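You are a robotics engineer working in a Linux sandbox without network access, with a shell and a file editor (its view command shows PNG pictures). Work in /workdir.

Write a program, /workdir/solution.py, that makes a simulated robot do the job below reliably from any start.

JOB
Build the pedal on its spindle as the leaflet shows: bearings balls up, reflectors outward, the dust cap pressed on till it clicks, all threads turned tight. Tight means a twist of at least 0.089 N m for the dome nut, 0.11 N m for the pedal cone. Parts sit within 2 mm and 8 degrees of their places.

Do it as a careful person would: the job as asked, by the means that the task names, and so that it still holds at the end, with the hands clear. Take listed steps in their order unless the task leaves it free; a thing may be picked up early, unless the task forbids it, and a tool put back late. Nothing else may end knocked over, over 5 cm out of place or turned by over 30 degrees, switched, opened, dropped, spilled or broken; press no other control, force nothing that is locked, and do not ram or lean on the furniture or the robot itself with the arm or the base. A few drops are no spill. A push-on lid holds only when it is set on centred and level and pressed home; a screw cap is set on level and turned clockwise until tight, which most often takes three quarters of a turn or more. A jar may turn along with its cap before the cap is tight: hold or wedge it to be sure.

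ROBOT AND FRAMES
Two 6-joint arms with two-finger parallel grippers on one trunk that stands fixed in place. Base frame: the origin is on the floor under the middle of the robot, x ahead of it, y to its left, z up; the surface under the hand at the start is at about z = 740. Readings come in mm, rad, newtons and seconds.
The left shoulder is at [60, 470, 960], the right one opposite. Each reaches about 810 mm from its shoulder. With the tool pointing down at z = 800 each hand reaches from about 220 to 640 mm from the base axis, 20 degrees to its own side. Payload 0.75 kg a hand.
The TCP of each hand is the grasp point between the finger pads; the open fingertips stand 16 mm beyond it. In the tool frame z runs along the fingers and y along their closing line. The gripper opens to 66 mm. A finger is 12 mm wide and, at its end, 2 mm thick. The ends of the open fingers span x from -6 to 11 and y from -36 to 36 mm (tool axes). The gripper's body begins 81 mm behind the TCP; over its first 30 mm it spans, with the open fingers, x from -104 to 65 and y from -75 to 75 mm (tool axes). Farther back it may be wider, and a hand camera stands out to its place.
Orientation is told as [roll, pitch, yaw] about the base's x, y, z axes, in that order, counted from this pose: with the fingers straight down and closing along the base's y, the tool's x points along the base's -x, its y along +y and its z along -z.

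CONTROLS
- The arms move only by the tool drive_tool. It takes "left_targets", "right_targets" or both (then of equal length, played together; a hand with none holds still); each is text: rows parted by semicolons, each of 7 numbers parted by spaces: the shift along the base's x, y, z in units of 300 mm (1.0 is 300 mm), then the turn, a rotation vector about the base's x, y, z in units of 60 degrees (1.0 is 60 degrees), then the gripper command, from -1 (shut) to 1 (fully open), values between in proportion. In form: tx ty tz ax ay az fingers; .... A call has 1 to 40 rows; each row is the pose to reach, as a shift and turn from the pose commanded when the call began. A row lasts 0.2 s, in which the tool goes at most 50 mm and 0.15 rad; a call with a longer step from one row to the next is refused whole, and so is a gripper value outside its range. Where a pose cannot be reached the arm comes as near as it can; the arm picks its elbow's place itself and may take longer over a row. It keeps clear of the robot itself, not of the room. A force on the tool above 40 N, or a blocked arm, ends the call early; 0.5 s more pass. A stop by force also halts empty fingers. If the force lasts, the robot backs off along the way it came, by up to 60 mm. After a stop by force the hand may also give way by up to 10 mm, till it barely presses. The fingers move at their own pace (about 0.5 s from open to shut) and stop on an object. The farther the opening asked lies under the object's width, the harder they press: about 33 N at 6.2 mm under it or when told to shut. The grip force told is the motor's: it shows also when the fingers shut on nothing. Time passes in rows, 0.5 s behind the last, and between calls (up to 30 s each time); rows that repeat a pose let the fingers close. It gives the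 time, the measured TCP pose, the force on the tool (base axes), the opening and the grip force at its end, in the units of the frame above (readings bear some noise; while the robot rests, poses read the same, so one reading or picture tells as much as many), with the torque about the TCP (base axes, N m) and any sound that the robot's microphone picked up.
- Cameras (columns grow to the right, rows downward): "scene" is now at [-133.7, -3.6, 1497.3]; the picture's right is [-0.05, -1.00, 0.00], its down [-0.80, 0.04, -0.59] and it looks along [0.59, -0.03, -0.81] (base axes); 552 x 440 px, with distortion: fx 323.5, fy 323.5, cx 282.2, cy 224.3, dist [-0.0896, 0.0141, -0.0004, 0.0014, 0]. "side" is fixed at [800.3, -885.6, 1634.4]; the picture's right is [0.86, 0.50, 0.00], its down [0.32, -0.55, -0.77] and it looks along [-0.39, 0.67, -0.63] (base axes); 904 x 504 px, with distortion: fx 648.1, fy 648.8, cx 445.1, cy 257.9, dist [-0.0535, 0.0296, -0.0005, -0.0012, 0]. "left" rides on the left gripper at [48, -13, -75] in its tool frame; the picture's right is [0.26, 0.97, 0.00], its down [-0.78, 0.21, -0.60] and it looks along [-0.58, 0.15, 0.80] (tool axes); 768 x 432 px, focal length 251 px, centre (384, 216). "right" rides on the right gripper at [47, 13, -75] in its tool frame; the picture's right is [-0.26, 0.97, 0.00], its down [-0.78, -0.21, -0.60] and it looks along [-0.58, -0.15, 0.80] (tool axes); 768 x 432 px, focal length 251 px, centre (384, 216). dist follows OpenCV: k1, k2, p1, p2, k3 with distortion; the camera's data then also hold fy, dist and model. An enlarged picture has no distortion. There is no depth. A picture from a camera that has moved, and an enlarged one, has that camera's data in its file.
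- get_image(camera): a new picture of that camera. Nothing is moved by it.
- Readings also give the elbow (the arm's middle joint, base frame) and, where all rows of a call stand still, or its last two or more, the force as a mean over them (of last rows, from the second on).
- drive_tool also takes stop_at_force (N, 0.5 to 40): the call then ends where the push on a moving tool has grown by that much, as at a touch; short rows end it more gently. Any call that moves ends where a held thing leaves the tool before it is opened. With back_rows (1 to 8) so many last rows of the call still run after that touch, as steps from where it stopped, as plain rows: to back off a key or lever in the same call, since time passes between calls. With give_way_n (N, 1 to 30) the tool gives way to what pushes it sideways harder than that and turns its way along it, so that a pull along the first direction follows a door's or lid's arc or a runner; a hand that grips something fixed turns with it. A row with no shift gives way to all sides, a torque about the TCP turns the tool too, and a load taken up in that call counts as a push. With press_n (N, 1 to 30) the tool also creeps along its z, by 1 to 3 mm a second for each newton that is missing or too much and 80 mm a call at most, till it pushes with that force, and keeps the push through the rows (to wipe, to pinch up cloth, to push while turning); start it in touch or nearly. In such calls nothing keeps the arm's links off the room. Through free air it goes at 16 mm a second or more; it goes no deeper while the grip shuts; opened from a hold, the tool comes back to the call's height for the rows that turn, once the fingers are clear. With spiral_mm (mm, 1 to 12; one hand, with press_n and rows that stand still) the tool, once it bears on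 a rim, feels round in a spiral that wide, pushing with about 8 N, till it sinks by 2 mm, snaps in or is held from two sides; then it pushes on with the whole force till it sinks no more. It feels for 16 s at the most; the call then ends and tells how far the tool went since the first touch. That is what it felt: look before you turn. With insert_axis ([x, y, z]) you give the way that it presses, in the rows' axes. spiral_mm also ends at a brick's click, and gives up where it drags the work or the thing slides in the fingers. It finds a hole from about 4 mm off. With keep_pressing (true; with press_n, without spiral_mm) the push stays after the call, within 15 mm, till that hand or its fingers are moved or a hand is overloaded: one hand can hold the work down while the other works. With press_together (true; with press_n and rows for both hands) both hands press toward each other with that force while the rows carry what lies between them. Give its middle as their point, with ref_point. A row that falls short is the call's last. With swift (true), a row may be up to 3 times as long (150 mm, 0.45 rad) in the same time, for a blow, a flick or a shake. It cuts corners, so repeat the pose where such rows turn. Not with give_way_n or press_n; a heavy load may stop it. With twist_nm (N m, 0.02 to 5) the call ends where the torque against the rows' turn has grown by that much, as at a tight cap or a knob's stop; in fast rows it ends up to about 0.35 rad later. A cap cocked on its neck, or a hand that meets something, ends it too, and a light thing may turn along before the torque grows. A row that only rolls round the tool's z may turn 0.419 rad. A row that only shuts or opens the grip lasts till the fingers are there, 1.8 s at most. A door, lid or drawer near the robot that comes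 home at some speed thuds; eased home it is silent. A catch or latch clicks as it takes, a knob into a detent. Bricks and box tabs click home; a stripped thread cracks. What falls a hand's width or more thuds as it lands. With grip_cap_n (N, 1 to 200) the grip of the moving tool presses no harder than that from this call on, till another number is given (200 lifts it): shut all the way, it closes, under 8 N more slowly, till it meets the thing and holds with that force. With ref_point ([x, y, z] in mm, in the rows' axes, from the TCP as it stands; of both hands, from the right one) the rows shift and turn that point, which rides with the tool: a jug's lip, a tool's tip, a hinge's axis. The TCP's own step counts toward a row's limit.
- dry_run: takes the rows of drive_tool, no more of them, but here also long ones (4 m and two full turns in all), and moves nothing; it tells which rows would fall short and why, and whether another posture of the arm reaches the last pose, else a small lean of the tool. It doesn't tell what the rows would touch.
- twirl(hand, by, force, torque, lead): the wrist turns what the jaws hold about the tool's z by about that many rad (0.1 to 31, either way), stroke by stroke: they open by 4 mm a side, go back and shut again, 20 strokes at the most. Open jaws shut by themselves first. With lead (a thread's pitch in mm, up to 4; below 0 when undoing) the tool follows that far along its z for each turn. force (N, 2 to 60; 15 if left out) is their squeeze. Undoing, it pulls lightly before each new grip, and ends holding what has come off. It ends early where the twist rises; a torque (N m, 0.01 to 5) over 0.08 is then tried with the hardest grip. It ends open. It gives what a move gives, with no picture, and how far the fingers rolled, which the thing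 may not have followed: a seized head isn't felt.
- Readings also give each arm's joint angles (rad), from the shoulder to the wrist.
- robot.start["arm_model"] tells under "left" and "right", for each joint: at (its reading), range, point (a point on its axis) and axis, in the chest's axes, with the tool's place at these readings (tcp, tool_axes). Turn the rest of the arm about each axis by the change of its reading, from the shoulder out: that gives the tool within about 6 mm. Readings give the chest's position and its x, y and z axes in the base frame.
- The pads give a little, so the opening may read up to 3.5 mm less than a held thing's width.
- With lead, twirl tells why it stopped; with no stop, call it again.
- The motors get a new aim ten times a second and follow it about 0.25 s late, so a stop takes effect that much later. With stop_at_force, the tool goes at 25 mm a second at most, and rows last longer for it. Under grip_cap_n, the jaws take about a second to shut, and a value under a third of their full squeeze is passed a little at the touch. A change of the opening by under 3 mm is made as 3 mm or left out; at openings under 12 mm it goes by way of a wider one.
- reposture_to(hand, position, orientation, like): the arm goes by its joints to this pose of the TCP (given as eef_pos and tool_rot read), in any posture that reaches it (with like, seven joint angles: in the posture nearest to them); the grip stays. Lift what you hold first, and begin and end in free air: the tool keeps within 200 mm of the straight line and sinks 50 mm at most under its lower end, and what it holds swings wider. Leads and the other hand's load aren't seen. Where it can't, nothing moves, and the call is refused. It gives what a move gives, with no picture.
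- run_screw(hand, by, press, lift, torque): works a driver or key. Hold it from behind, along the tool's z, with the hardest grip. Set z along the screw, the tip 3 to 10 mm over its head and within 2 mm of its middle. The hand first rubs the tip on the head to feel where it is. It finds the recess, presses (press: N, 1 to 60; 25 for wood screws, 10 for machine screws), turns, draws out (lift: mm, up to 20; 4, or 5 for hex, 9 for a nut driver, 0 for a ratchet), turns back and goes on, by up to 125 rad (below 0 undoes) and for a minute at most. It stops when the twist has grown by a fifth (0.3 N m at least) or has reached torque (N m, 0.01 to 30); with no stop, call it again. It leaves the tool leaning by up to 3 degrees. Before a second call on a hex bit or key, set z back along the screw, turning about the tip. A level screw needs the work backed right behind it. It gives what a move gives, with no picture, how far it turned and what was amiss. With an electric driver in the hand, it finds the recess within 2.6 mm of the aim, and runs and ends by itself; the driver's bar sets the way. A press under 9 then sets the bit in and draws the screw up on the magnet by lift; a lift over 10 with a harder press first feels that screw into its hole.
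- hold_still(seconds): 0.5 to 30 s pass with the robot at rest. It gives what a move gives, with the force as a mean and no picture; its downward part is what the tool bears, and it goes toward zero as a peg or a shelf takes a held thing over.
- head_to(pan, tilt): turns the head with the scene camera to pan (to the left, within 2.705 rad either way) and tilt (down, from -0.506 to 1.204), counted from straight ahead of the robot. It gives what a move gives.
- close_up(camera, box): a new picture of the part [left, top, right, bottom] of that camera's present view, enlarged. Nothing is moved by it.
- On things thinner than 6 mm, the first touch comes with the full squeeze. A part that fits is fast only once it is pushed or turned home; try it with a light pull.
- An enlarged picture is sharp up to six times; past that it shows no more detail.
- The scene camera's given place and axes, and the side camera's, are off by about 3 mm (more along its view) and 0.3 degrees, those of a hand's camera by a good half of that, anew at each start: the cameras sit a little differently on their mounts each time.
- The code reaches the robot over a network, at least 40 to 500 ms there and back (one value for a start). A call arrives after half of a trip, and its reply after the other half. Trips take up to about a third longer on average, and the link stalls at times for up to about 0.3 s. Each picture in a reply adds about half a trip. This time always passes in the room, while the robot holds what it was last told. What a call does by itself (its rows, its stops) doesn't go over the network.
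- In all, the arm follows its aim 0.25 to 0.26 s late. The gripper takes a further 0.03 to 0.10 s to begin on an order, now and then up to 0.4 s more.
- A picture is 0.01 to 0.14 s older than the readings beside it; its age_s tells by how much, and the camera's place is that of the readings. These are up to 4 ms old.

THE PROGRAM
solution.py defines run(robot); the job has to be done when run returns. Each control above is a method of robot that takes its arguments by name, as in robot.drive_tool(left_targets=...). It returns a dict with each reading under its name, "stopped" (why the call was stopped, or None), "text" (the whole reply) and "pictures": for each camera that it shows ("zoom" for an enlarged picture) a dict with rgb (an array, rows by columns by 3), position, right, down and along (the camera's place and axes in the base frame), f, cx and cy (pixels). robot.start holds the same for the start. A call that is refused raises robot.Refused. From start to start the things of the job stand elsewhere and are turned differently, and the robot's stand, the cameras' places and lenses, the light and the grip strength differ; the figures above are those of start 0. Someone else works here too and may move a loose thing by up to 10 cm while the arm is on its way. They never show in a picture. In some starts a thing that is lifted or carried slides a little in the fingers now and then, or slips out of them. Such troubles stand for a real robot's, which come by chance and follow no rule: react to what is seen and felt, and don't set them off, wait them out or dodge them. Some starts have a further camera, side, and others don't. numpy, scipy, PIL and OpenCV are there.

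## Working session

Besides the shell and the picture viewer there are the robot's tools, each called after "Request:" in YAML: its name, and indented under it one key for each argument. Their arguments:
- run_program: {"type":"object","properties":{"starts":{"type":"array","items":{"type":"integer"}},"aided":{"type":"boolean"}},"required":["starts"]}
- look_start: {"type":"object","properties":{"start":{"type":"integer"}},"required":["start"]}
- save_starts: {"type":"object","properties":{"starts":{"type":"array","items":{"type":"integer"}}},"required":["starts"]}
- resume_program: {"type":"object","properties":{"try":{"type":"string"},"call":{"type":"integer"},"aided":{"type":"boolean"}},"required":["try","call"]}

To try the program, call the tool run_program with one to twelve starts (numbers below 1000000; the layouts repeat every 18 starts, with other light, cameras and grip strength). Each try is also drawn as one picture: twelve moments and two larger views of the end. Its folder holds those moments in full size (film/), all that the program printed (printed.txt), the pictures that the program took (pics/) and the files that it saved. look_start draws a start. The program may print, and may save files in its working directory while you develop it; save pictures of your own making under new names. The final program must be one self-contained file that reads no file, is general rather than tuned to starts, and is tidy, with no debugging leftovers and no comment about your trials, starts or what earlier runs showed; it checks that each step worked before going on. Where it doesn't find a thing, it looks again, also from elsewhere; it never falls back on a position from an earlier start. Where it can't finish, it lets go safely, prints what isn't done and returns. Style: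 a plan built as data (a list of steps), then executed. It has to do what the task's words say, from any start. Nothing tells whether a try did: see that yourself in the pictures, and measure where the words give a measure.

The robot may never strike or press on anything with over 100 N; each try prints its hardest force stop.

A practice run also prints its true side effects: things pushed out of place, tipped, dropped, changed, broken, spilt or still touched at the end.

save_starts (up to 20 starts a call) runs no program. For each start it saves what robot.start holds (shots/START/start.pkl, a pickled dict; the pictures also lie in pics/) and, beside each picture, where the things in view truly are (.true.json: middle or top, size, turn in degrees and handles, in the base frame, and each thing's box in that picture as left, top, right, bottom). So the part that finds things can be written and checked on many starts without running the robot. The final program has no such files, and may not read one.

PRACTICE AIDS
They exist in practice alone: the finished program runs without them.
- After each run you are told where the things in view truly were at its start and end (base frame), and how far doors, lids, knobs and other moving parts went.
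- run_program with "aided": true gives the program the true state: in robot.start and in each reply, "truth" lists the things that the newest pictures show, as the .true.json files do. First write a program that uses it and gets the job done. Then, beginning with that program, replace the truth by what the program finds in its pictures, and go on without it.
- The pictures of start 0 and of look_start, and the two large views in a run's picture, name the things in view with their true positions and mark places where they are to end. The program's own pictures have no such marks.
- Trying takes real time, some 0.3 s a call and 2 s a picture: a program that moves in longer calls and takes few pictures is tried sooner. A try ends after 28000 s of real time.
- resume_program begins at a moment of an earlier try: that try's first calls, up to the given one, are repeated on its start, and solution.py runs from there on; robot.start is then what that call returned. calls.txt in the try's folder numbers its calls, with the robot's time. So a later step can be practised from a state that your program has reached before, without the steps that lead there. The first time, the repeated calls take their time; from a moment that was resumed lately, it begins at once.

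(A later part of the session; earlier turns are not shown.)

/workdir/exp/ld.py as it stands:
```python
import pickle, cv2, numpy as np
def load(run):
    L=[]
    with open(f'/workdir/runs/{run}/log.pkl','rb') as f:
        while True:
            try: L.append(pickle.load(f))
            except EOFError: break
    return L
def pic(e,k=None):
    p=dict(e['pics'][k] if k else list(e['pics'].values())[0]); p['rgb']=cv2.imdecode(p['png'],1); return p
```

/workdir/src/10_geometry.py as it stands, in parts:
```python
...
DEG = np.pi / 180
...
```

```bash
cd /workdir && cat src/60_planning.py; cat exp/trace.py exp/e10.py exp/e12.py exp/cut.sh exp/show.sh
```

```text
# ---------------------------------------------------------------- planning moves

PLAY = 8.0      # the fingers open this much wider than a part


class Room:
    """Tells how near a hand comes to the things about it."""

    def __init__(self, bench, *without):
        self.ground, self.bodies = bench.ground, bench.bodies(*without)
        self.clouds = [body.cloud for body in self.bodies]
        self.boxes = np.array([(cloud.min(0), cloud.max(0)) for cloud in self.clouds])

    def gap(self, mover, enough):
        corners = mover.corners
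        gap = min(enough, corners[:, 2].min() - TABLE)
        low, high = corners.min(0) - gap, corners.max(0) + gap
        for k in np.flatnonzero(np.all((self.boxes[:, 0] < high) & (self.boxes[:, 1] > low), axis=1)):
            near = self.clouds[k][np.all((self.clouds[k] > low) & (self.clouds[k] < high), axis=1)]
            gap = min(gap, self.bodies[k].gap(corners).min(), mover.gap(near).min(initial=gap))
        return gap

    def gaps(self, hand, opening, load=None):
        """How far the fingers with their load, and the rest of the gripper, keep from everything."""
        riders = fingers_at(opening) + ([load] if load else [])
        return min(self.gap(body.moved(hand @ body.pose), 25) for body in riders), self.gap(Body(GRIPPER, hand), 30)

    def sunk(self, hand, opening):
        """How far the hand must rise for its fingertips to clear the ground as they shut."""
        tips = carry(hand, [(x, y, FINGER_TIP) for x in (-2, 9) for half in (opening / 2 + 2, (opening - PLAY) / 2) for y in (-half, half)])
        return max(0, (self.ground.height(tips) + 0.4 - tips[:, 2]).max())


@dataclass(eq=False)
class Move:
    """An arm takes a part and brings it to a goal."""
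    grip: Grip
    hold: np.ndarray            # the hand in the part's axes
    pitch: float                # of the fingers against the part's axis
    arm: Arm = None
    goal: np.ndarray = None
    cost: float = 0.0
    final: bool = False         # whether the goal is on the pedal

    @property
    def opening(self):
        return self.grip.width + PLAY


@cache
def holds(kind):
    """The moves, as yet without arm or goal, in which the hand itself clears the part."""
    found = []
    for grip, pitch in itertools.product(kind.grips, np.arange(-100, 101, 10) * DEG):
        pad = (0.5 if kind.threaded and not pitch else 3.5 + 3 * np.sin(2 * pitch), 0, 12.5)
        for yaw in grip.phase + np.arange(0, WHOLE - 0.01, grip.period or 15 * DEG):
            hold = pose(grip.point, tool_axes(yaw, pitch)) @ inverse(pose(pad))
            cloud = carry(inverse(hold), kind.shape.cloud)
            if GRIPPER.gap(cloud).min() > 3 and all(finger.gap(cloud).min() > 1.5 for finger in fingers_at(grip.width + PLAY)):
                found.append(Move(grip, hold, pitch))
    return found


def slant(hand):
    """A cost for a hand that leans, above all with its camera low."""
    return 2.5 * np.arccos(min(1, -hand[2, 2])) ** 2 + 2 * min(0, hand[2, 0]) ** 2


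def cheapest(moves, risk):
    """The move whose cost and risk are least together, or None. Risks take time to reckon."""
    best = None
    for move in sorted(moves, key=lambda option: option.cost):
        if move.cost >= (best.cost - 0.3 if best else np.inf):
            break
        move.cost += risk(move)
        if move.cost < (best.cost if best else np.inf):
            best = move
    return best


class Planner:
    """Chooses the arm, the hold and the goal for one part."""

    def __init__(self, bench, part):
        self.bench, self.part, self.kind, self.room = bench, part, part.kind, Room(bench, part)
        self.known = {}

    def remembered(self, function, hand, *more):
        key = (function, np.int32(np.round(hand * 20)).tobytes(), more)
            self.known[key] = function(hand, *more)

    def effort(self, arm, hand):
        return self.remembered(arm.linkage.strain, hand) + slant(hand)

    def risk(self, hands, opening):
        """A cost for the tightest of these poses. A fingertip may just touch what is under it."""
        worst = 0
        for hand in hands:
            fingers, gripper = self.remembered(self.room.gaps, raised(hand, 2), opening)
            if fingers < 0.8 or gripper < 5:
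                return np.inf
            worst = max(worst, 5 * np.exp(-fingers / 0.8) * (fingers < 2.3) + 6 * np.exp(-gripper / 6))
        wider = self.remembered(self.room.gaps, raised(hands[0], 2), opening + 5)[0]
        return worst + 0.4 * max(0, 2 - wider)

    def risk_on_table(self, move, frame):
        hand = frame @ move.hold
        return self.risk([hand @ pose((0, 0, -back)) for back in (0, 20, 45, 70)] + [raised(hand, 35)], move.opening)

    def takings(self, frame):
        """The moves, as yet without a goal, that take the part from this pose."""
        for move in holds(self.kind):
            hand = frame @ move.hold
            short = self.room.sunk(hand, move.opening) / -hand[2, 2] if hand[2, 2] < -0.4 else np.inf
            for arm in self.bench.arms if short <= move.grip.slack else []:
                cost = self.effort(arm, hand) + move.grip.cost + 0.2 * short
                if cost < np.inf:
                    yield replace(move, hold=move.hold @ pose((0, 0, -short)), arm=arm, cost=cost)

    def fitting(self, frame, seat, depth):
        """The best move from this pose straight on to the seat, which lies so deep under its entry."""
        period = 0 if self.kind.threaded else self.kind.period
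        goals = [seat @ upright(0, 0, 0, yaw) for yaw in np.arange(0, WHOLE - 0.01, period or 30 * DEG)]
        moves = [replace(move, goal=goal, final=True, cost=move.cost + 1.5 * self.effort(move.arm, raised(goal @ move.hold, depth + 6)))
                 for move in self.takings(frame) if move.grip.fits and abs(move.pitch) < (0.01 if self.kind.threaded else 1.3) for goal in goals]
        for move in moves if self.kind.threaded else []:
            move.cost += 0.5 * (move.arm.linkage.joints(move.goal @ move.hold)[5] + 1)      # leaves room for a long first stroke

        def risk(move):
            hands = [raised(move.goal @ move.hold, height) for height in (min(depth, self.kind.drop), 8 + depth / 2, 8 + depth)]
            return self.risk_on_table(move, frame) + self.risk(hands, move.opening)

        return cheapest(moves, risk)

    def free_spots(self, count=8):
        """Places well apart where the part may be put down, those that both arms reach best first."""
        radius = self.kind.radius
        spots = np.mgrid[240:640:12, -450:450:12, TABLE:TABLE + 1].reshape(3, -1).T
        clear = KDTree(np.vstack(self.room.clouds)[:, :2]).query(spots[:, :2])[0] - radius
        spots = spots[(clear > 20) & (clear < 70) & (self.bench.foreign.query(spots)[0] > radius + 45)]
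        farthest = np.max([norm(spots - arm.linkage.shoulder, axis=1) for arm in self.bench.arms], axis=0)
        chosen = []
        for spot in spots[np.argsort(farthest + 0.5 * norm(spots - self.part.place, axis=1))]:
            if len(chosen) < count and all(norm(spot - other) > 70 for other in chosen):
                chosen.append(spot)
        return chosen

    def put_at(self, move, spot, axes, onward):
        """The move with a goal on the table."""
        goal = self.remembered(self.resting, pose(spot, axes))
        effort = self.effort(move.arm, goal @ move.hold)
        drop = self.room.sunk(goal @ move.hold, move.opening) if effort < np.inf else 0
        return replace(move, goal=raised(goal, drop), final=False, cost=move.cost + effort + onward + 0.2 * drop)

    def resting(self, frame):
        return self.room.ground.rested(self.kind.shape, frame[:3, :3], frame[None, :3, 3])[0]

    def standings(self, moves, onward):
        """These moves, with goals at which the part is left upright; onward lists spots and their costs."""
        for move, (spot, cost), azimuth in itertools.product(moves, onward, np.arange(12) * WHOLE / 12):
            tilt = np.clip(move.pitch - np.clip(move.pitch, -0.35, 0.35), -self.kind.tip, self.kind.tip)
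            yield self.put_at(move, spot, tool_axes(azimuth, move.pitch - tilt) @ move.hold[:3, :3].T, cost + tilt ** 2)

    def safe_takings(self, frame):
        """The best taking for each arm, grip and pitch."""
        groups = {}
        for move in self.takings(frame):
            groups.setdefault((move.arm, move.grip, move.pitch), []).append(move)
        return list(filter(None, (cheapest(group, lambda move: self.risk_on_table(move, frame)) for group in groups.values())))

    def next_move(self, seat, depth):
        """Straight on to the pedal if that can be done well, else to a better place on the table."""
        frame = self.part.pose
        direct = self.fitting(frame, seat, depth)
        if direct and direct.cost < 7:
            return direct
        spots, takings = self.free_spots(), self.safe_takings(frame)
        sequels = [(spot, self.fitting(self.resting(pose(spot)), seat, depth)) for spot in spots]
        onward = [(spot, sequel.cost + 2) for spot, sequel in sequels if sequel]
        relay = cheapest(self.standings(takings, onward), lambda move: self.risk_on_table(move, move.goal))
        if not direct and not relay:
            raise Trouble(f"no way to take the {self.part.name} was found")
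        return min(filter(None, (direct, relay)), key=lambda move: move.cost)

    def tamping(self, seat, ready):
        """A move in which the fingertips bear on the part's top, as squarely as can be; one arm stands ready."""
        grip, moves = Grip((0, 0, self.kind.top[0]), self.kind.top[1], 0), []
        yaws = np.arange(0, WHOLE - 0.01, HALF if self.kind.period else 5 * DEG)
        for arm, pitch, yaw in itertools.product(self.bench.arms, np.arange(-30, 31, 5) * DEG, yaws):
            hold = pose(grip.point, tool_axes(yaw, pitch))
            hold = hold @ inverse(pose((3.5 - 5 * np.clip(12 * hold[2, 0], -1, 1), 0, FINGER_TIP + 0.5)))
            turn = norm(difference(seat @ hold, arm.hand)[3:]) if arm is ready else 2
            moves.append(Move(grip, hold, pitch, arm, seat, self.effort(arm, raised(seat @ hold, 20)) + 20 * abs(pitch) + turn))
        move = cheapest(moves, lambda option: self.risk([raised(seat @ option.hold, 7)], option.opening))
        if not move:
            raise Trouble(f"the {self.part.name} cannot be reached")
        return move

    def towing(self):
        """A straight slide of the jig to where the arms work better on it, or None."""
        jig, arms = self.part, self.bench.arms
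        ways = np.mgrid[-250:101:10, -200:201:10, 0:1].reshape(3, -1).T.astype(float)
        studs = carry(jig.pose, [(-STUD_OFFSET, 0, 0), (STUD_OFFSET, 0, 0)]) + ways[:, None]
        left, right = (np.maximum(norm((studs - arm.linkage.shoulder)[..., :2], axis=2).max(1) - 560, 0) for arm in arms)
        costs = np.minimum(4 * right + 0.6 * left, 4 * left + 0.6 * right + 50) + 0.1 * norm(ways, axis=1) + 25 * ways.any(1)
        base = jig.cloud[jig.cloud[:, 2] < TABLE + 1][::2, :2]
        things = KDTree(np.vstack(self.room.clouds)[:, :2])
        at_first = things.query(base)[0].min()
        for way in ways[np.argsort(costs)]:
            length = norm(way)
            if not length:
                return None
            if self.bench.foreign.query(np.c_[base + way[:2], np.full(len(base), TABLE)])[0].min() > 15 and all(
                    things.query(base + way[:2] * gone / length)[0].min() > min(16, at_first - 1 + gone / 15) for gone in np.arange(length, 0, -12)):
                goal = shifted(jig.pose, way)
                moves = [replace(move, goal=goal, cost=move.cost + self.effort(move.arm, goal @ move.hold)
                                 - 3 * abs((goal @ move.hold)[:3, 1] @ way) / length) for move in self.takings(jig.pose)]
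                move = cheapest(moves, lambda option: self.risk_on_table(option, jig.pose) + self.risk_on_table(option, option.goal))
                if move:
                    return move
        return None



# ---- tracing (development only)
import traceback as _tb
K6=np.array([1,1,1,57.3,57.3,57.3])
def _f(v,n=1): return '['+' '.join(f'{x:.{n}f}' for x in np.ravel(v))+']'
def _hs(h): return f"lean{np.degrees(np.arccos(min(1,-h[2,2])))*(1 if h[2,0]<=0 else -1):.0f} az{np.degrees(np.arctan2(-h[0,1],h[1,1])):.0f}"
def _tr(part,frame):
    c=[t for t in Rec.truth if part.name.split()[-1] in t['name']]
    if not c: return ''
    t=min(c,key=lambda t:norm(t['centre']-carry(frame,part.shape.bounds[0]))); j=[u for u in Rec.truth if 'spindle' in u['name']]
    return 'TRUE '+_f(np.array(t['centre'])-([*j[0]['centre'][:2],740] if j else 0),0)+f" tilt {t['tilt']} yaw {wrap(t['yaw']-(j[0]['yaw'] if j else 0),360):.0f}"
def _wrap(cls,name,before=None,after=None):
    fn=getattr(cls,name)
    def w(self,*a,**k):
        st=before(self,*a,**k) if before else None
        r=fn(self,*a,**k)
        if after: after(self,r,st,*a,**k)
        return r
    setattr(cls,name,w)
def _draw(sight,bodies,others,tag,k=-1):
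    p=sight.pictures[k]; im=cv2.cvtColor(p.rgb,cv2.COLOR_RGB2BGR)
    for b in bodies:
        for u in sight.samples(b,p,[*bodies,*others])[1]: cv2.circle(im,tuple(int(v) for v in np.round(u*16)),14,(0,255,0),-1,cv2.LINE_AA,4)
    _os.makedirs('ov',exist_ok=True); cv2.imwrite(f'ov/{Rec.n:04d}_{tag}.jpg',im,[1,80])
def _look(b,sight,h0,arm,anchor,close=None):
    say(f' look {anchor.name or "mat"} {anchor.support:.2f}',_f(difference(arm.hand,h0)*K6)); _draw(sight,[anchor],b.bodies(),'w',0)
_wrap(Bench,'look',lambda b,arm,*a,**k:arm.hand,_look)
def _refit(b,r,st,sight,part,*a,**k):
    say(f'  refit {part.name} {r.support:.2f}',_f(difference(r.pose,part.pose)*K6)); _draw(sight,[r],b.bodies(part),'r')
_wrap(Bench,'refit',None,_refit)
def _match(b,r,st,part,sight,*a,**k):
    say(f'  match {part.name} {r.support:.2f}',_f(r.place,0),f'tilt {tilt_of(r.pose)/DEG:.0f}'); _draw(sight,[r],b.bodies(part),'m'+part.name[:3])
_wrap(Bench,'match',None,_match)
_so=settle_on
def settle_on(sight,bodies,mover,others=(),**k):
    p=mover.pose; r=_so(sight,bodies,mover,others,**k)
    if norm(sight.pose[:3,3])<150:
        say(f'  inhand {getattr(mover,"name","mount")} {r:.2f}',_f(difference(mover.pose,p)*K6),'at',_f(mover.pose[:3,3])); _draw(sight,bodies,others,'h')
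    return r
def _plan(p,m,t,*a,**k):
    if m: say(f'PLAN {p.part.name}: {m.arm.name} w{m.grip.width} pitch{m.pitch/DEG:.0f} pick {_hs(p.part.pose@m.hold)} put {_hs(m.goal@m.hold)} at {_f(m.goal[:3,3],0)} final={m.final} cost {m.cost:.1f} cpu {_time.process_time()-t:.1f}')
for _n in('next_move','towing'): _wrap(Planner,_n,lambda *a,**k:_time.process_time(),_plan)
_wrap(Arm,'settle',lambda *a,**k:Rec.n,lambda arm,r,n,goal,point=(0,0,FINGER_TIP),*a,**k:say(f'  settle {Rec.n-n}',_f(arm.miss(goal,point)*K6)))
_wrap(Arm,'glide',None,lambda arm,r,n,goal,*a,**k:say('  glide',_f(arm.miss(goal,(0,0,12))*K6),'F',_f(arm.read('wrist_force'),0),arm.gap,*([f"push {-k['push'][2]:.0f} z {carry(arm.hand,(3.5,0,16.5))[2]-740:.1f}"] if 'push' in k else [])))
_wrap(Arm,'set_fingers',lambda arm,*a,**k:arm.hand,lambda arm,r,h,o,**k:say(f'  fingers {o:.1f} -> {arm.gap} {arm.read("gripper_force")}N',_f(difference(arm.hand,h)*K6)))
_wrap(Worker,'inspect',None,lambda w,seat,st,move,step,*a,**k:say('  >> off seat',_f(difference(w.arm.hand@w.arm.load.pose,w.seat)*K6),'gates',[round(g.z-step.z,1) for g in step.gates],_tr(w.arm.part,w.arm.hand@w.arm.load.pose)))
_wrap(Worker,'travel',lambda *a:_time.process_time(),lambda w,r,t,goal:say('  travel',_f(goal[:3,3],0),'miss',_f(w.arm.miss(goal,(0,0,0))*K6,0),f'cpu {_time.process_time()-t:.1f}'))
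_wrap(Arm,'go_home',None,lambda arm,r,st:say('  bands',_f(arm.bands.errors*1e3)))
_wrap(Worker,'unseated',None,lambda w,r,st,part,h:say(f'  SEATED {r:.1f} from {h:.0f}',part.name,f'{part.support:.2f}',_f(difference(part.pose,w.seat)*K6),_tr(part,part.pose)))
_wrap(Worker,'push_down',None,lambda w,r,st,goal,*a:say('  NOTE pushed',_f(w.arm.miss(goal,(0,0,16))*K6),_f(w.arm.read('wrist_force'),0)))
_wrap(Arm,'roll',None,lambda arm,r,st,angle,*a,**k:say(f'  roll {angle:.2f} q6 {arm.q[5]:.3f} tw {arm.twist:.2f}',arm.gap,r or ''))
def _trouble(self,msg): Exception.__init__(self,msg); say('TROUBLE',msg)
Trouble.__init__=_trouble
class _P(_pickle.Pickler):
    def persistent_id(s,o):
        if isinstance(o,Rec): return 'robot'
        if isinstance(o,type) and globals().get(o.__name__) is o and o.__module__==Body.__module__: return o.__name__
        return _IDS.get(id(o))
_OBJ={n:v for n,v in list(globals().items()) if isinstance(v,Kind)}; _OBJ.update({n+'.s':v.shape for n,v in list(_OBJ.items())}); _OBJ.update({f'mat{i}':k[0] for i,k in enumerate(KIT)}); _IDS={id(v):n for n,v in _OBJ.items()}
def snapshot(worker,tag):
    lenses=[worker.bench.lens]+[a.lens for a in worker.bench.arms]
    for l in lenses: l.rgb=l.light=l.tensor=None
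    with open(f'snap_{Rec.n}.pkl','wb') as f: _P(f).dump((worker,tag,Rec.n))
    say(f'===== {tag}  real {_time.time()-_T0:.0f} cpu {_time.process_time():.0f}')
def restore(robot,path):
    class U(_pickle.Unpickler):
        def persistent_load(s,n): return robot if n=='robot' else _OBJ.get(n) or globals()[n]
    worker,tag,Rec.n=U(open('/workdir/runs/'+path,'rb')).load(); return worker,tag
def run(robot):
    robot=Rec(robot); b=Bench(robot); w=Worker(b)
    try:
        b.survey(); snapshot(w,'survey')
        for k in range(5):
            m=Planner(b,b.jig).towing()
            if not m or norm(m.goal-b.jig.pose)<30: break
            w.tow(m); say('jig at',b.jig.place,yaw_of(b.jig.pose)/DEG)
        for k,step in enumerate(PLAN[:12]):
            snapshot(w,k); carry_out(w,step)
        snapshot(w,12)
    except Exception: say(_tb.format_exc())
def run(robot):
    robot=Rec(robot); w,tag=restore(robot,open('/workdir/exp/snap.txt').read().strip())
    try:
        for k,step in list(enumerate(PLAN))[tag:]:
            snapshot(w,k); carry_out(w,step)
        snapshot(w,16)
    except Exception: say(_tb.format_exc())
#!/bin/bash
# cut.sh RUN a b [drop-regex]: log lines of calls a..b
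awk -F'[][]' -v a=$2 -v b=$3 '$2+0>=a && $2+0<=b' /workdir/runs/$1/say.txt | grep -vE "^ |${4:-look|inhand|refit}" | cut -c1-150
#!/bin/bash
# show.sh RUN [from-pattern] : short digest
sed -n "/${2:-=====}/,\$p" /workdir/runs/$1/say.txt | grep -E "=====|PLAN|TROUBLE|SEATED|fingers|jig at|!|Error|NOTE|${3:-XXXX}" | cut -c1-170
```

```bash
cd /workdir && exp/cut.sh 037_start8 1005 1100 "xxxx" | cut -c1-230 | head -90
```

```text
[1006]  look jig 0.79 [-0.5 -0.6 -0.3 -0.1 -0.0 0.0]
[1006]   refit bearing 0.00 [0.0 0.0 0.0 0.0 0.0 0.0]
[1006]   refit bearing 0.83 [-0.3 0.1 -1.5 -1.0 -0.1 0.0]
[1006]   SEATED 1.6 from 3 bearing 0.83 [-0.3 0.1 1.5 -1.0 -0.1 0.0] TRUE [0 1 117] tilt 0 yaw 29
[1006] ===== 14  real 70 cpu 3
[1006] PLAN cone: right w21.4 pitch0 pick lean0 az-15 put lean0 az178 at [311 12 859] final=True cost 0.1 cpu 0.1
[1007]   travel [496 -371 824] miss [0 0 7 -0 -1 -0] cpu 0.1
[1009]  look mat 0.86 [0.7 0.3 0.1 0.1 0.1 -0.2]
[1009]   refit cone 0.71 [1.0 0.5 0.0 -0.0 0.1 0.0]
[1010]   glide [0.0 -0.6 3.2 -0.5 -0.7 0.3] F [4 0 4] 29.4
[1012]  look mat 0.84 [0.3 -0.4 -0.5 0.0 -0.1 -0.0]
[1012]   refit cone 0.67 [-0.0 0.0 -0.1 -0.0 0.1 0.0]
[1012]   settle 0 [-0.2 -0.2 1.6 -0.5 -0.6 0.4]
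[1013]   glide [0.3 -0.4 0.7 -0.3 -0.2 0.4] F [3 0 4] 29.4
[1015]  look mat 0.80 [0.1 -0.3 0.1 0.0 0.0 0.0]
[1015]   refit cone 0.70 [0.0 0.0 -0.1 -0.0 -0.0 0.0]
[1029]   settle 14 [0.8 0.1 1.7 0.4 -0.5 0.4]
[1030]   fingers 12.4 -> 20.3 26.8N [0.5 0.2 0.2 -0.0 -0.0 -0.0]
[1031]   glide [-5.6 -1.1 -1.8 -0.2 1.1 0.1] F [11 2 -7] 20.3
[1032]   inhand cone 0.69 [-0.7 -0.0 0.1 -0.1 0.0 -0.0] at [-0.5 -0.0 17.1]
[1034]   travel [311 12 908] miss [2 4 6 -1 1 0] cpu 0.2
[1036]  look jig 0.76 [-0.6 0.9 -0.3 -0.4 -0.2 0.2]
[1036]   inhand cone 0.68 [-0.1 0.0 -0.0 -0.2 -0.4 0.0] at [-0.6 0.0 17.1]
[1036]   >> off seat [-2.0 -3.0 25.4 -0.1 -0.7 0.0] gates [9.8] TRUE [-2 -2 148] tilt 1 yaw 43
[1037]   glide [0.1 0.6 4.9 -0.9 0.8 -0.0] F [-1 0 4] 20.3
[1051]   settle 14 [-0.2 0.3 7.1 -0.3 0.2 -0.0]
[1053]  look jig 0.88 [0.2 -0.2 0.1 0.0 -0.1 -0.0]
[1053]   inhand cone 0.65 [-0.9 -0.0 0.4 0.4 -0.8 0.0] at [-1.4 -0.0 17.4]
[1053]   >> off seat [-0.2 0.1 5.4 1.1 0.3 -0.0] gates [9.8] TRUE [0 0 129] tilt 0 yaw 39
[1054]   glide [0.4 0.4 7.9 0.1 0.7 -0.3] F [-10 -22 -1] 19.8
[1068]   settle 14 [0.2 0.5 6.9 -0.1 0.6 0.0]
[1070]  look jig 0.88 [-0.1 0.0 -0.1 -0.0 -0.0 -0.0]
[1070]   inhand cone 0.66 [-0.2 0.1 0.1 -0.4 -1.0 0.0] at [-1.6 0.1 17.5]
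[1070]   >> off seat [-0.2 -0.2 5.7 -0.0 0.2 -0.0] gates [9.8] TRUE [0 0 129] tilt 0 yaw 36
[1071]   glide [0.2 0.6 7.5 0.1 0.3 -0.1] F [4 6 -15] 19.5
[1085]   settle 14 [0.3 0.6 6.8 -0.1 0.6 -0.2]
[1087]  look jig 0.85 [0.0 0.0 -0.1 -0.0 -0.0 -0.1]
[1087]   inhand cone 0.65 [-0.1 0.0 0.2 -0.1 -1.1 0.0] at [-1.7 0.1 17.7]
[1087]   >> off seat [-0.1 -0.1 5.8 0.3 0.3 0.1] gates [9.8] TRUE [0 0 129] tilt 0 yaw 35
[1088]   glide [0.2 0.6 7.5 0.0 0.2 -0.1] F [2 3 -16] 19.5
```

```bash
cd /workdir && cat exp/calls.py exp/harness.py; head -3 runs/037_start8/say.txt; cat exp/snap.txt; ls runs/037_start8 | head -20
```

```text
from dev import *
L=load(sys.argv[1]); a,b=int(sys.argv[2]),int(sys.argv[3]); t0=0
for e in L[a:b+1]:
    if 'time_s' not in e or e['pics'] and e['call']!='start': print(e['n'],e['call'],e['kw']); continue
    kw=dict(e['kw']); h='left' if 'left_targets' in kw or kw.get('hand')=='left' else 'right'
    rows=kw.pop(h+'_targets','0 0 0 0 0 0 0').split(';'); r=np.array(rows[-1].split(),float)*[300,300,300,60,60,60,33]+[0,0,0,0,0,0,33]
    print(e['n'],h[0],f"t{e['time_s']:.1f} n{len(rows)}",np.round(r,1),np.array(e[h+'_eef_pos']),np.round(np.array(e[h+'_tool_rot'])/DEG,1),'g',e[h+'_finger_gap'],e[h+'_gripper_force'],'F',np.round(e[h+'_wrist_force']),np.array(e[h+'_wrist_torque'])[2],kw or '',(e['stopped'] or '')[:40])


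# ================= development harness
import os as _os, pickle as _pickle, time as _time, sys as _sys
START = int(_os.getcwd().split('start')[-1]) if 'start' in _os.getcwd() else -1
_T0 = _time.time()
np.set_printoptions(suppress=True, linewidth=200, precision=2)
cv2.setNumThreads(1)
def say(*a):
    with open('say.txt', 'a') as f: print(f'[{Rec.n}]', *a, file=f)
class Rec:
    n = 0
    truth = []
    def __init__(s, robot):
        s._r = robot; s.start = robot.start; s.Refused = robot.Refused; s._rec('start', {}, robot.start)
    def _rec(s, name, kw, r):
        e = {k: v for k, v in r.items() if k != 'pictures'}; e.update(call=name, kw=kw, n=Rec.n, real=_time.time() - _T0, cpu=_time.process_time())
        e['pics'] = {c: {**{k: v for k, v in p.items() if k != 'rgb'}, 'png': cv2.imencode('.png', p['rgb'], [cv2.IMWRITE_PNG_COMPRESSION, 1])[1]} for c, p in r.get('pictures', {}).items()}
        if 'truth' in r: Rec.truth = r['truth']
        with open('log.pkl', 'ab') as f: _pickle.dump(e, f)
    def __getattr__(s, name):
        def call(**kw):
            r = getattr(s._r, name)(**kw); Rec.n += 1; s._rec(name, kw, r)
            odd = [l for l in r['text'].split('\n') if not l.startswith(('left', 'right', 'time_s', 'chest', 'head', 'stops so far'))] if name not in ('get_image', 'close_up') else []
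            if odd: say('  !', name, ' | '.join(odd)[:400])
            return r
        return call
[985]   fingers 28.0 -> 29.1 0.0N [2.1 -1.2 -0.3 -0.1 -0.2 0.0]
[986]   glide [1.5 2.7 14.2 1.4 -0.7 0.0] F [-3 -7 -5] 29.4
[988]  look jig 0.79 [0.4 0.1 -0.3 0.0 0.1 0.1]
033_start8/snap_779.pkl
calls.txt
film
film.png
log.pkl
ov
pics
printed.txt
say.txt
snap_1006.pkl
solution.py
```

```bash
cd /workdir/exp && cat > calls.py <<'E'
from dev import *
L=load(sys.argv[1]); a,b=int(sys.argv[2]),int(sys.argv[3]); t0=0
for e in L[1:]:
    if not a<=e['n']<=b: continue
    if 'time_s' not in e or e['pics'] and e['call']!='start': print(e['n'],e['call']); continue
    kw=dict(e['kw']); h='left' if 'left_targets' in kw or kw.get('hand')=='left' else 'right'
    rows=kw.pop(h+'_targets','0 0 0 0 0 0 0').split(';'); r=np.array(rows[-1].split(),float)*[300,300,300,60,60,60,33]+[0,0,0,0,0,0,33]
    f=lambda v,n=1:'['+' '.join(f'{x:.{n}f}' for x in v)+']'
    print(e['n'],h[0],f"n{len(rows)}",f(r),f(e[h+'_eef_pos']),f(np.array(e[h+'_tool_rot'])/DEG),'g',e[h+'_finger_gap'],e[h+'_gripper_force'],'F',f(e[h+'_wrist_force'],0),np.array(e[h+'_wrist_torque'])[2],kw or '',(e['stopped'] or '')[:40])
E
python3 calls.py 037_start8 1013 1054
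```

```text
1013 r n3 [-0.3 -0.1 -20.0 -0.5 -0.2 0.1 29.4] [496.9 -365.7 760.5] [2.4 0.9 -17.6] g 29.4 0.0 F [3 0 4] -0.03  
1014 get_image
1015 close_up
1016 r n1 [3.6 0.1 -0.6 0.4 -0.3 -0.4 29.4] [496.3 -366.1 757.2] [2.1 1.2 -17.6] g 29.4 0.0 F [-12 -4 3] -0.04  
1017 r n1 [5.5 1.0 15.8 0.2 -1.6 0.0 29.4] [496.2 -365.5 756.9] [2.3 1.3 -17.6] g 29.4 0.0 F [0 0 -6] -0.04  
1018 r n1 [0.6 -0.6 1.0 -0.1 -0.2 0.3 29.4] [496.3 -365.6 756.9] [2.3 1.3 -17.6] g 29.4 0.1 F [6 2 -7] -0.03  
1019 r n1 [0.1 -0.1 0.1 -0.0 -0.0 -0.0 29.4] [496.3 -365.6 756.9] [2.3 1.3 -17.6] g 29.4 0.0 F [7 1 -6] -0.02  
1020 r n1 [0.0 -0.0 0.1 -0.0 -0.0 0.0 29.4] [496.3 -365.6 756.9] [2.3 1.3 -17.6] g 29.4 0.1 F [6 2 -6] -0.02  
1021 r n1 [0.0 -0.0 0.1 -0.0 -0.0 0.0 29.4] [496.3 -365.6 756.9] [2.3 1.3 -17.6] g 29.4 0.1 F [-1 0 -7] -0.04  
1022 r n1 [0.0 -0.0 0.0 -0.0 -0.0 0.0 29.4] [496.6 -367.4 757.2] [1.9 1.0 -17.6] g 29.4 0.0 F [-2 -0 -6] -0.05  
1023 r n1 [-0.7 2.6 0.2 -0.1 -0.0 0.1 29.4] [496.2 -365.0 757.2] [1.8 1.0 -17.6] g 29.4 0.2 F [4 0 -6] -0.07  
1024 r n1 [0.9 -2.3 0.7 -0.5 -0.1 -0.0 29.4] [496.2 -365.3 757.1] [1.7 0.9 -17.3] g 29.4 0.0 F [1 1 -6] -0.06  
1025 r n1 [0.3 -0.8 0.2 0.3 -0.0 -0.4 29.4] [496.4 -365.8 757.1] [1.7 0.9 -17.5] g 29.4 0.0 F [2 1 -7] -0.06  
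1026 r n1 [-0.2 1.5 0.2 0.0 -0.1 0.0 29.4] [496.4 -365.8 757.1] [1.7 0.9 -17.6] g 29.4 0.1 F [1 1 -8] -0.07  
1027 r n1 [0.1 0.0 0.2 0.0 0.0 -0.1 29.4] [496.4 -365.8 757.1] [1.7 0.9 -17.6] g 29.4 0.0 F [0 0 -7] -0.01  
1028 r n1 [0.0 0.0 0.1 0.0 -0.0 0.0 29.4] [496.4 -365.8 757.1] [1.7 0.9 -17.6] g 29.4 0.0 F [1 1 -7] 0.0  
1029 r n1 [0.0 0.0 0.1 0.0 -0.0 0.0 29.4] [496.4 -365.8 757.2] [1.7 0.9 -17.6] g 29.4 0.2 F [0 0 -7] -0.05  
1030 r n2 [-5.0 -1.1 -13.2 -0.4 1.6 0.0 12.4] [496.9 -365.6 757.4] [1.7 0.9 -17.6] g 20.3 26.8 F [-6 -1 2] 0.05  
1031 r n8 [5.3 1.9 44.0 0.6 -1.7 0.2 12.4] [502.1 -364.2 789.4] [2.3 0.0 -17.6] g 20.3 27.1 F [11 2 -7] 0.0  
1032 close_up
1033 r n40 [-183.5 342.8 99.2 -4.0 -8.8 175.6 12.4] [324.8 -24.8 902.5] [-2.0 -1.6 158.1] g 20.3 26.4 F [-10 -16 -3] -0.02  
1034 r n4 [-19.6 38.1 3.6 0.4 -0.7 19.4 12.4] [305.2 13.8 904.8] [-2.5 -1.2 177.4] g 20.3 26.3 F [-7 -14 -0] 0.01  
1035 get_image
1036 close_up
1037 r n4 [4.7 -0.0 -22.1 1.0 -0.1 -0.7 12.4] [307.6 16.4 887.9] [-3.7 -1.0 177.2] g 20.3 26.6 F [-1 0 4] -0.01  
1038 r n1 [-1.5 -1.1 -1.9 -0.8 -0.1 0.0 12.4] [307.3 16.6 885.4] [-3.5 -0.9 177.3] g 20.3 26.6 F [-5 -8 0] 0.01  
1039 r n1 [-0.4 0.3 -0.5 -0.1 -0.1 0.1 12.4] [307.3 16.6 885.4] [-3.4 -0.8 177.3] g 20.3 26.3 F [-8 -14 1] 0.01  
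1040 r n1 [-0.0 0.1 -0.3 -0.1 -0.1 0.1 12.4] [307.3 16.7 885.4] [-3.3 -0.7 177.4] g 20.3 26.5 F [-1 -3 3] 0.0  
1041 r n1 [0.8 -0.3 -0.5 0.3 0.8 -0.6 12.4] [307.3 16.7 885.4] [-3.1 -1.1 177.1] g 20.3 25.8 F [-9 -14 1] 0.01  
1042 r n1 [-0.2 2.2 17.7 1.6 -1.6 0.3 12.4] [307.5 16.7 885.4] [-3.2 -0.8 177.2] g 20.3 26.5 F [10 18 2] 0.04  
1043 r n1 [0.2 0.1 0.2 0.1 -0.3 0.1 12.4] [307.4 16.7 885.4] [-3.1 -0.7 177.2] g 20.3 26.5 F [8 13 1] 0.05  
1044 r n1 [0.9 -0.0 0.3 0.4 0.7 -0.6 12.4] [307.8 16.7 885.4] [-3.3 -1.0 177.0] g 20.0 31.5 F [8 16 1] 0.04  
1045 r n1 [-0.5 0.6 0.3 -0.2 -0.5 0.4 12.4] [307.8 16.7 885.5] [-3.2 -0.8 177.1] g 20.0 31.6 F [7 10 0] 0.04  
1046 r n1 [-1.2 1.0 0.3 0.1 0.1 0.0 12.4] [307.7 16.7 885.4] [-3.2 -0.7 177.0] g 20.0 31.3 F [3 4 -3] 0.05  
1047 r n1 [0.5 -1.7 -16.9 -2.2 0.6 -0.0 12.4] [307.7 16.9 885.3] [-2.7 -0.6 177.1] g 19.8 30.8 F [-10 -19 1] 0.04  
1048 r n1 [1.7 1.5 18.6 2.4 0.0 0.2 12.4] [308.0 16.8 885.3] [-3.2 -1.6 177.2] g 19.8 31.4 F [7 12 2] 0.04  
1049 r n1 [-0.4 0.6 0.4 -0.1 -0.3 0.1 12.4] [308.0 16.9 885.3] [-3.2 -1.6 177.2] g 19.8 31.1 F [5 9 2] 0.02  
1050 r n1 [0.1 0.3 0.3 0.0 -0.0 0.0 12.4] [308.0 16.9 885.3] [-3.2 -1.6 177.2] g 19.8 31.3 F [5 10 0] 0.08  
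1051 r n1 [0.1 0.2 0.3 0.0 -0.0 0.0 12.4] [308.0 16.9 885.3] [-3.2 -1.6 177.2] g 19.8 31.4 F [-1 -4 -3] -0.03  
1052 get_image
1053 close_up
1054 r n3 [-1.2 -0.5 -16.3 -2.2 -0.1 0.0 12.4] [307.7 17.0 885.0] [-2.3 -0.4 177.5] g 19.8 30.6 F [-10 -22 -1] 0.04  
```

```bash
cd /workdir && exp/cut.sh 037_start8 1100 1220 "inhand" | cut -c1-200 | head -70; cd exp; python3 - <<'E'
from dev import *
L=load('037_start8')
last=None
for e in L:
    if 'truth' in e:
        j=[t for t in e['truth'] if 'spindle' in t['name']]; c=[t for t in e['truth'] if 'cone' in t['name']]
        s=(j and (j[0]['centre'],j[0]['yaw'],j[0]['tilt']), c and (c[0]['centre'],c[0]['yaw'],c[0]['tilt']))
        if s!=last: print(e['n'],s)
        last=s
E
```

```text
[1102]   settle 14 [0.3 0.5 7.0 0.0 0.2 -0.1]
[1104]  look jig 0.87 [-0.0 -0.1 -0.0 -0.0 -0.0 0.0]
[1104]   >> off seat [-0.3 -0.1 5.7 0.2 0.4 0.1] gates [9.8] TRUE [0 0 129] tilt 0 yaw 35
[1106]  look jig 0.88 [-0.0 0.0 -0.0 -0.0 -0.0 0.0]
[1106]   >> off seat [-0.5 -0.0 5.4 0.6 0.8 0.2] gates [9.8] TRUE [0 0 129] tilt 0 yaw 35
[1107]   fingers 12.4 -> 19.5 30.9N [0.0 0.0 -0.3 0.6 -0.4 0.0]
[1108]   roll 4.60 q6 2.583 tw -0.02 19.8 
[1109]   fingers 26.9 -> 26.8 0.0N [1.1 4.7 -0.7 1.8 0.2 -0.0]
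[1110]   roll -5.24 q6 -2.640 tw -0.01 27.0 
[1112]  look jig 0.80 [0.2 0.1 0.2 -0.1 0.1 0.3]
[1112]   refit cone 0.75 [0.0 -0.1 0.8 -0.0 0.0 0.0]
[1126]   settle 14 [-1.5 -1.5 -0.0 -0.4 1.0 0.0]
[1127]   fingers 12.4 -> 20.0 32.5N [-0.5 -2.0 -1.7 -0.1 -0.0 -0.0]
[1128]   fingers 12.4 -> 20.0 32.4N [-0.1 -0.2 -0.1 0.2 -0.2 0.0]
[1129]   roll 4.13 q6 2.577 tw 0.03 19.5 
[1130]   fingers 26.9 -> 26.5 0.1N [0.1 3.3 -3.3 1.2 -0.1 -0.0]
[1131]   roll -5.24 q6 -2.649 tw 0.02 26.8 
[1133]  look jig 0.82 [0.2 -0.2 0.0 0.1 -0.3 0.4]
[1133]   refit cone 0.74 [-0.2 -0.1 0.6 0.1 0.0 -0.0]
[1147]   settle 14 [0.1 -2.0 0.5 -0.6 0.5 0.2]
[1148]   fingers 12.4 -> 20.3 32.5N [0.2 -1.1 -1.9 -0.5 -0.2 0.0]
[1149]   fingers 12.4 -> 20.3 32.8N [-0.2 -0.1 -0.1 -0.2 -0.3 0.0]
[1150]   roll 4.10 q6 2.577 tw 0.02 20.3 
[1151]   fingers 26.9 -> 27.3 0.0N [0.3 4.2 -0.9 1.7 -0.1 0.3]
[1152]   roll -5.24 q6 -2.651 tw -0.01 27.3 
[1154]  look jig 0.82 [-0.1 -0.2 -0.4 0.2 -0.2 0.4]
[1154]   refit cone 0.74 [-0.1 -0.2 0.6 0.0 0.1 0.0]
[1168]   settle 14 [-1.3 -2.1 -0.9 -0.9 1.1 0.0]
[1169]   fingers 12.4 -> 19.5 32.8N [0.5 -2.0 -1.1 -0.1 -0.1 -0.1]
[1170]   fingers 12.4 -> 19.5 33.0N [-0.1 -0.1 -0.1 0.1 -0.2 0.2]
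[1171]   roll 4.42 q6 2.582 tw -0.00 19.5 
[1172]   fingers 26.9 -> 26.5 0.0N [-0.7 3.7 -5.1 1.5 0.1 0.2]
[1173]   roll -5.24 q6 -2.645 tw 0.02 26.8 
[1175]  look jig 0.84 [0.4 -0.3 -0.0 0.1 -0.1 0.4]
[1175]   refit cone 0.75 [-0.1 -0.4 0.6 0.0 -0.1 -0.0]
[1189]   settle 14 [-0.6 -1.6 2.4 -0.1 0.9 0.2]
[1190]   fingers 12.4 -> 20.5 33.0N [-0.1 0.2 -0.1 -0.0 -0.1 0.1]
[1191]   fingers 12.4 -> 20.3 32.4N [-0.5 -0.9 -0.9 -0.3 -0.2 0.1]
[1192]   roll 4.20 q6 2.580 tw 0.01 20.3 
[1193]   fingers 26.9 -> 27.3 0.1N [-0.3 4.0 -3.9 1.5 0.1 0.3]
[1194]   roll -5.24 q6 -2.642 tw -0.05 27.6 
[1196]  look jig 0.81 [0.3 -0.2 -0.1 0.1 -0.2 0.2]
[1196]   refit cone 0.73 [-0.3 -0.4 1.1 -0.3 0.1 -0.0]
[1210]   settle 14 [-2.3 -2.6 0.5 -0.5 1.1 -0.0]
[1211]   fingers 12.4 -> 20.0 32.9N [0.2 -1.7 -2.5 -0.4 -0.1 -0.0]
[1212]   fingers 12.4 -> 20.0 32.2N [-0.5 -0.8 -0.2 0.0 -0.3 0.1]
[1213]   roll 4.36 q6 2.580 tw 0.03 19.8 
[1214]   fingers 26.9 -> 26.8 0.0N [0.5 4.5 -1.6 1.5 -0.2 0.2]
[1215]   roll -5.24 q6 -2.644 tw 0.04 26.8 
[1217]  look jig 0.03 [0.3 -0.1 -0.4 0.1 -0.1 0.3]
[1217]   refit cone 0.06 [-0.3 0.1 0.3 -0.0 -0.1 0.0]
[1217] TROUBLE the cone came off its thread
[1217] Traceback (most recent call last):
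0 (([308.0, 16.0, 805.0], -106.0, 0), ([497.0, -366.0, 744.0], 104.0, 0))
1030 (([308.0, 16.0, 805.0], -106.0, 0), ([498.0, -365.0, 745.0], 104.0, 0))
1031 (([308.0, 16.0, 805.0], -106.0, 0), ([503.0, -364.0, 777.0], 104.0, 1))
1033 (([308.0, 16.0, 805.0], -106.0, 0), ([326.0, -25.0, 887.0], -82.0, 1))
1034 (([308.0, 16.0, 805.0], -106.0, 0), ([306.0, 13.0, 888.0], -63.0, 1))
1035 (([308.0, 16.0, 805.0], -106.0, 0), ([306.0, 14.0, 888.0], -63.0, 1))
1037 (([308.0, 16.0, 805.0], -106.0, 0), ([309.0, 16.0, 872.0], -63.0, 2))
1038 (([308.0, 16.0, 805.0], -106.0, 0), ([308.0, 16.0, 869.0], -63.0, 0))
1041 (([308.0, 16.0, 805.0], -106.0, 0), ([308.0, 16.0, 869.0], -64.0, 0))
1044 (([308.0, 16.0, 805.0], -106.0, 0), ([308.0, 16.0, 869.0], -66.0, 0))
1047 (([308.0, 16.0, 805.0], -106.0, 0), ([308.0, 16.0, 869.0], -67.0, 0))
1054 (([308.0, 16.0, 805.0], -106.0, 0), ([308.0, 16.0, 869.0], -68.0, 0))
1055 (([308.0, 16.0, 805.0], -106.0, 0), ([308.0, 16.0, 869.0], -69.0, 0))
1061 (([308.0, 16.0, 805.0], -106.0, 0), ([308.0, 16.0, 869.0], -70.0, 0))
1074 (([308.0, 16.0, 805.0], -106.0, 0), ([308.0, 16.0, 869.0], -71.0, 0))
1108 (([308.0, 16.0, 805.0], -106.0, 0), ([308.0, 16.0, 868.0], 23.0, 0))
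1110 (([308.0, 16.0, 805.0], -106.0, 0), ([308.0, 16.0, 868.0], 175.0, 0))
1113 (([308.0, 16.0, 805.0], -106.0, 0), ([308.0, 16.0, 868.0], 173.0, 0))
1127 (([308.0, 16.0, 805.0], -106.0, 0), ([308.0, 16.0, 868.0], 176.0, 0))
1129 (([308.0, 16.0, 805.0], -106.0, 0), ([308.0, 16.0, 868.0], -52.0, 0))
1130 (([308.0, 16.0, 805.0], -106.0, 0), ([308.0, 16.0, 868.0], -53.0, 0))
1131 (([308.0, 16.0, 805.0], -106.0, 0), ([308.0, 16.0, 868.0], 101.0, 0))
1134 (([308.0, 16.0, 805.0], -106.0, 0), ([308.0, 16.0, 868.0], 97.0, 0))
1148 (([308.0, 17.0, 805.0], -106.0, 0), ([308.0, 17.0, 868.0], 97.0, 0))
1150 (([308.0, 17.0, 805.0], -106.0, 0), ([308.0, 17.0, 868.0], -136.0, 0))
1152 (([308.0, 17.0, 805.0], -106.0, 0), ([308.0, 17.0, 868.0], -92.0, 0))
1169 (([308.0, 17.0, 805.0], -106.0, 0), ([308.0, 17.0, 868.0], -83.0, 0))
1171 (([308.0, 17.0, 805.0], -106.0, 0), ([308.0, 17.0, 867.0], 23.0, 0))
1173 (([308.0, 17.0, 805.0], -106.0, 0), ([308.0, 17.0, 867.0], 170.0, 0))
1190 (([309.0, 18.0, 805.0], -106.0, 1), ([309.0, 18.0, 868.0], 170.0, 1))
1191 (([309.0, 17.0, 805.0], -106.0, 0), ([309.0, 17.0, 868.0], 170.0, 0))
1192 (([309.0, 17.0, 805.0], -106.0, 0), ([309.0, 17.0, 867.0], -70.0, 0))
1194 (([309.0, 17.0, 805.0], -106.0, 0), ([309.0, 17.0, 867.0], -4.0, 0))
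1211 (([309.0, 17.0, 805.0], -106.0, 0), ([309.0, 18.0, 867.0], -7.0, 0))
1212 (([309.0, 17.0, 805.0], -106.0, 0), ([309.0, 17.0, 867.0], -7.0, 0))
1213 (([309.0, 17.0, 805.0], -106.0, 0), ([309.0, 17.0, 866.0], 99.0, 0))
1214 (([309.0, 17.0, 805.0], -106.0, 0), ([309.0, 17.0, 866.0], 98.0, 0))
1215 (([312.0, 29.0, 805.0], -74.0, 0), ([312.0, 29.0, 867.0], -46.0, 0))
```

```bash
cd /workdir && sed -n 1,233p src/20_shape.py | grep -nE "def |class |solids" ; sed -n '/def solid/,/def ball/p' src/20_shape.py | head -60; sed -n '/def gap/,/^class/p' src/20_shape.py | head -70
```

```text
3:class Shape:
4:    """A rigid thing as edge samples, round outlines, coloured face samples and convex solids."""
6:    def __init__(self, step):
12:        self.solids = []                    # half spaces n . p <= d
15:    def _count(self, length, least=2):
18:    def _add_edges(self, points, tangents, first, second, rounding, weight):
24:    def line(self, start, end, first=UP, second=UP, rounding=0.0, weight=1.0):
33:    def circle(self, x, y, z, radius, slopes=(90, 90), weight=1.0, arc=(0, 360), rounding=0.0):
43:    def rod(self, x, y, low, high, radius, weight=1.0, top_radius=None):
51:    def ball(self, x, y, z, radius, above):
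55:    def patch(self, points, normal, material):
61:    def ring_patch(self, x, y, z, radius, material, slope=90, count=12):
65:    def coat(self, material, count=50):
74:    def solid(self, outline, low, high):
80:        self.solids.append(np.vstack([planes, [0, 0, 1, high], [0, 0, -1, -low]]))
84:    def hull(self, points):
85:        self.solids.append(np.unique(ConvexHull(points).equations.round(6), axis=0) * [1, 1, 1, -1])
89:    def drum(self, x, y, low, high, radius):
92:    def prism(self, outline, low, high, rounding=0.0, weights=(1.0, 1.0, 1.0), solid=True):
104:    def lathe(self, x, y, profile, weights):
117:    def outline(self, eye):
147:    def hides(self, points, eye, skin=0.45):
164:    def cloud(self):
171:    def bounds(self):
177:    def planes(self):
178:        """The half spaces of all solids, and where each solid's begin."""
179:        return np.vstack(self.solids), np.cumsum([0] + [len(solid) for solid in self.solids[:-1]])
181:    def gap(self, points):
187:def polygon(x, y, radius, count, phase=0.0):
191:def rectangle(x, y, length, width):
196:class Body:
204:    def moved(self, frame=None, spread=None):
207:    def hides(self, points, eye):
211:    def gap(self, points):
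215:    def cloud(self):
219:    def corners(self):
223:    def middle(self):
226:    def surroundings(self, margin):
230:    def place(self):
    def solid(self, outline, low, high):
        """An upright convex prism; the outline runs counter-clockwise."""
        outline = np.array(outline, float)
        sides = unit(np.roll(outline, -1, 0) - outline)
        normals = np.c_[sides[:, 1], -sides[:, 0]]
        planes = np.c_[normals, np.zeros(len(sides)), np.sum(normals * outline, 1)]
        self.solids.append(np.vstack([planes, [0, 0, 1, high], [0, 0, -1, -low]]))
        self.corners = np.vstack([self.corners] + [np.c_[outline, np.full(len(outline), z)] for z in (low, high)])
        return self

    def hull(self, points):
        self.solids.append(np.unique(ConvexHull(points).equations.round(6), axis=0) * [1, 1, 1, -1])
        self.corners = np.vstack([self.corners, points])
        return self

    def drum(self, x, y, low, high, radius):
        return self.solid(polygon(x, y, radius, 12), low, high)

    def prism(self, outline, low, high, rounding=0.0, weights=(1.0, 1.0, 1.0), solid=True):
        """An upright prism with its bottom, side and top edges."""
        outline = np.array(outline, float)
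        following = np.roll(outline, -1, 0)
        sides = unit(following - outline)
        normals = np.c_[sides[:, 1], -sides[:, 0], np.zeros(len(sides))]
        for a, b, normal, before in zip(outline, following, normals, np.roll(normals, 1, 0)):
            self.line([*a, low], [*b, low], normal, -UP, rounding, weights[0])
            self.line([*a, low], [*a, high], normal, before, rounding, weights[1])
            self.line([*a, high], [*b, high], normal, UP, rounding, weights[2])
        return self.solid(outline, low, high) if solid else self

    def lathe(self, x, y, profile, weights):
        """A turned body; the profile lists (radius, z) up its outside, and each corner has a weight."""
        steps = np.diff(np.array(profile, float), axis=0)
        slopes = [-90] + list(np.degrees(np.arctan2(-steps[:, 0], steps[:, 1]))) + [90]
        for (radius, z), below, above, weight in zip(profile, slopes, slopes[1:], weights):
            self.circle(x, y, z, radius, (below, above), weight)
        for (r0, z0), (r1, z1) in zip(profile, profile[1:]):
            if z1 - z0 > 1.3:
                self.rod(x, y, z0, z1, r0, top_radius=r1)
            if z1 > z0:
                self.drum(x, y, z0, z1, min(r0, r1))
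        return self

    def outline(self, eye):
        """Points, tangents and weights of the edges that face an eye (in the shape's axes)."""
        e = self.edges
        points, tangents, first, second = e[:, 0:3], e[:, 3:6], e[:, 6:9], e[:, 9:12]
        rays = unit(eye - points)
        facing = [np.sum(rays * n, 1) > 0.02 for n in (first, second)]
        contour = facing[0] != facing[1]
        across = unit(np.cross(tangents, rays))
        across *= np.sign(np.sum(across * (first + second), 1))[:, None]
        points = points + e[:, 12:13] * (across - first - second)
        weights = e[:, 13] * np.where(contour | (facing[0] & (e[:, 12] == 0)), 1.0, 0.0)
        found = [(points, tangents, weights)]
        if len(self.rods):
            centres, radii, slopes = self.rods[:, :3], self.rods[:, 3], self.rods[:, 4]
            rays = eye - centres
            cosine = (radii + slopes * rays[:, 2]) / np.maximum(norm(rays[:, :2], axis=1), 1e-6)
            for side in (1, -1):
    def gap(self, points):
        """About how far each point (in the shape's axes) lies outside the shape."""
        planes, firsts = self.planes
        return np.maximum.reduceat(planes[:, :3] @ points.T - planes[:, 3:], firsts).min(0)


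def polygon(x, y, radius, count, phase=0.0):
    return [[x, y] + radius * heading(phase + 2 * np.pi * k / count)[:2] for k in range(count)]


def rectangle(x, y, length, width):
    return [(x + i * length / 2, y + j * width / 2) for i, j in ((-1, -1), (1, -1), (1, 1), (-1, 1))]


@dataclass(eq=False)
class Body:
    def gap(self, points):
        return self.shape.gap(carry(inverse(self.pose), points))

    @property
    def cloud(self):
        return carry(self.pose, self.shape.cloud)

    @property
    def corners(self):
        return carry(self.pose, self.shape.corners)

    @property
    def middle(self):
        return carry(self.pose, self.shape.bounds[0])

    def surroundings(self, margin):
        return np.vstack([self.corners + way for way in around((0, 0, 0), margin)])

    @property
    def place(self):
        return self.pose[:3, 3]
```

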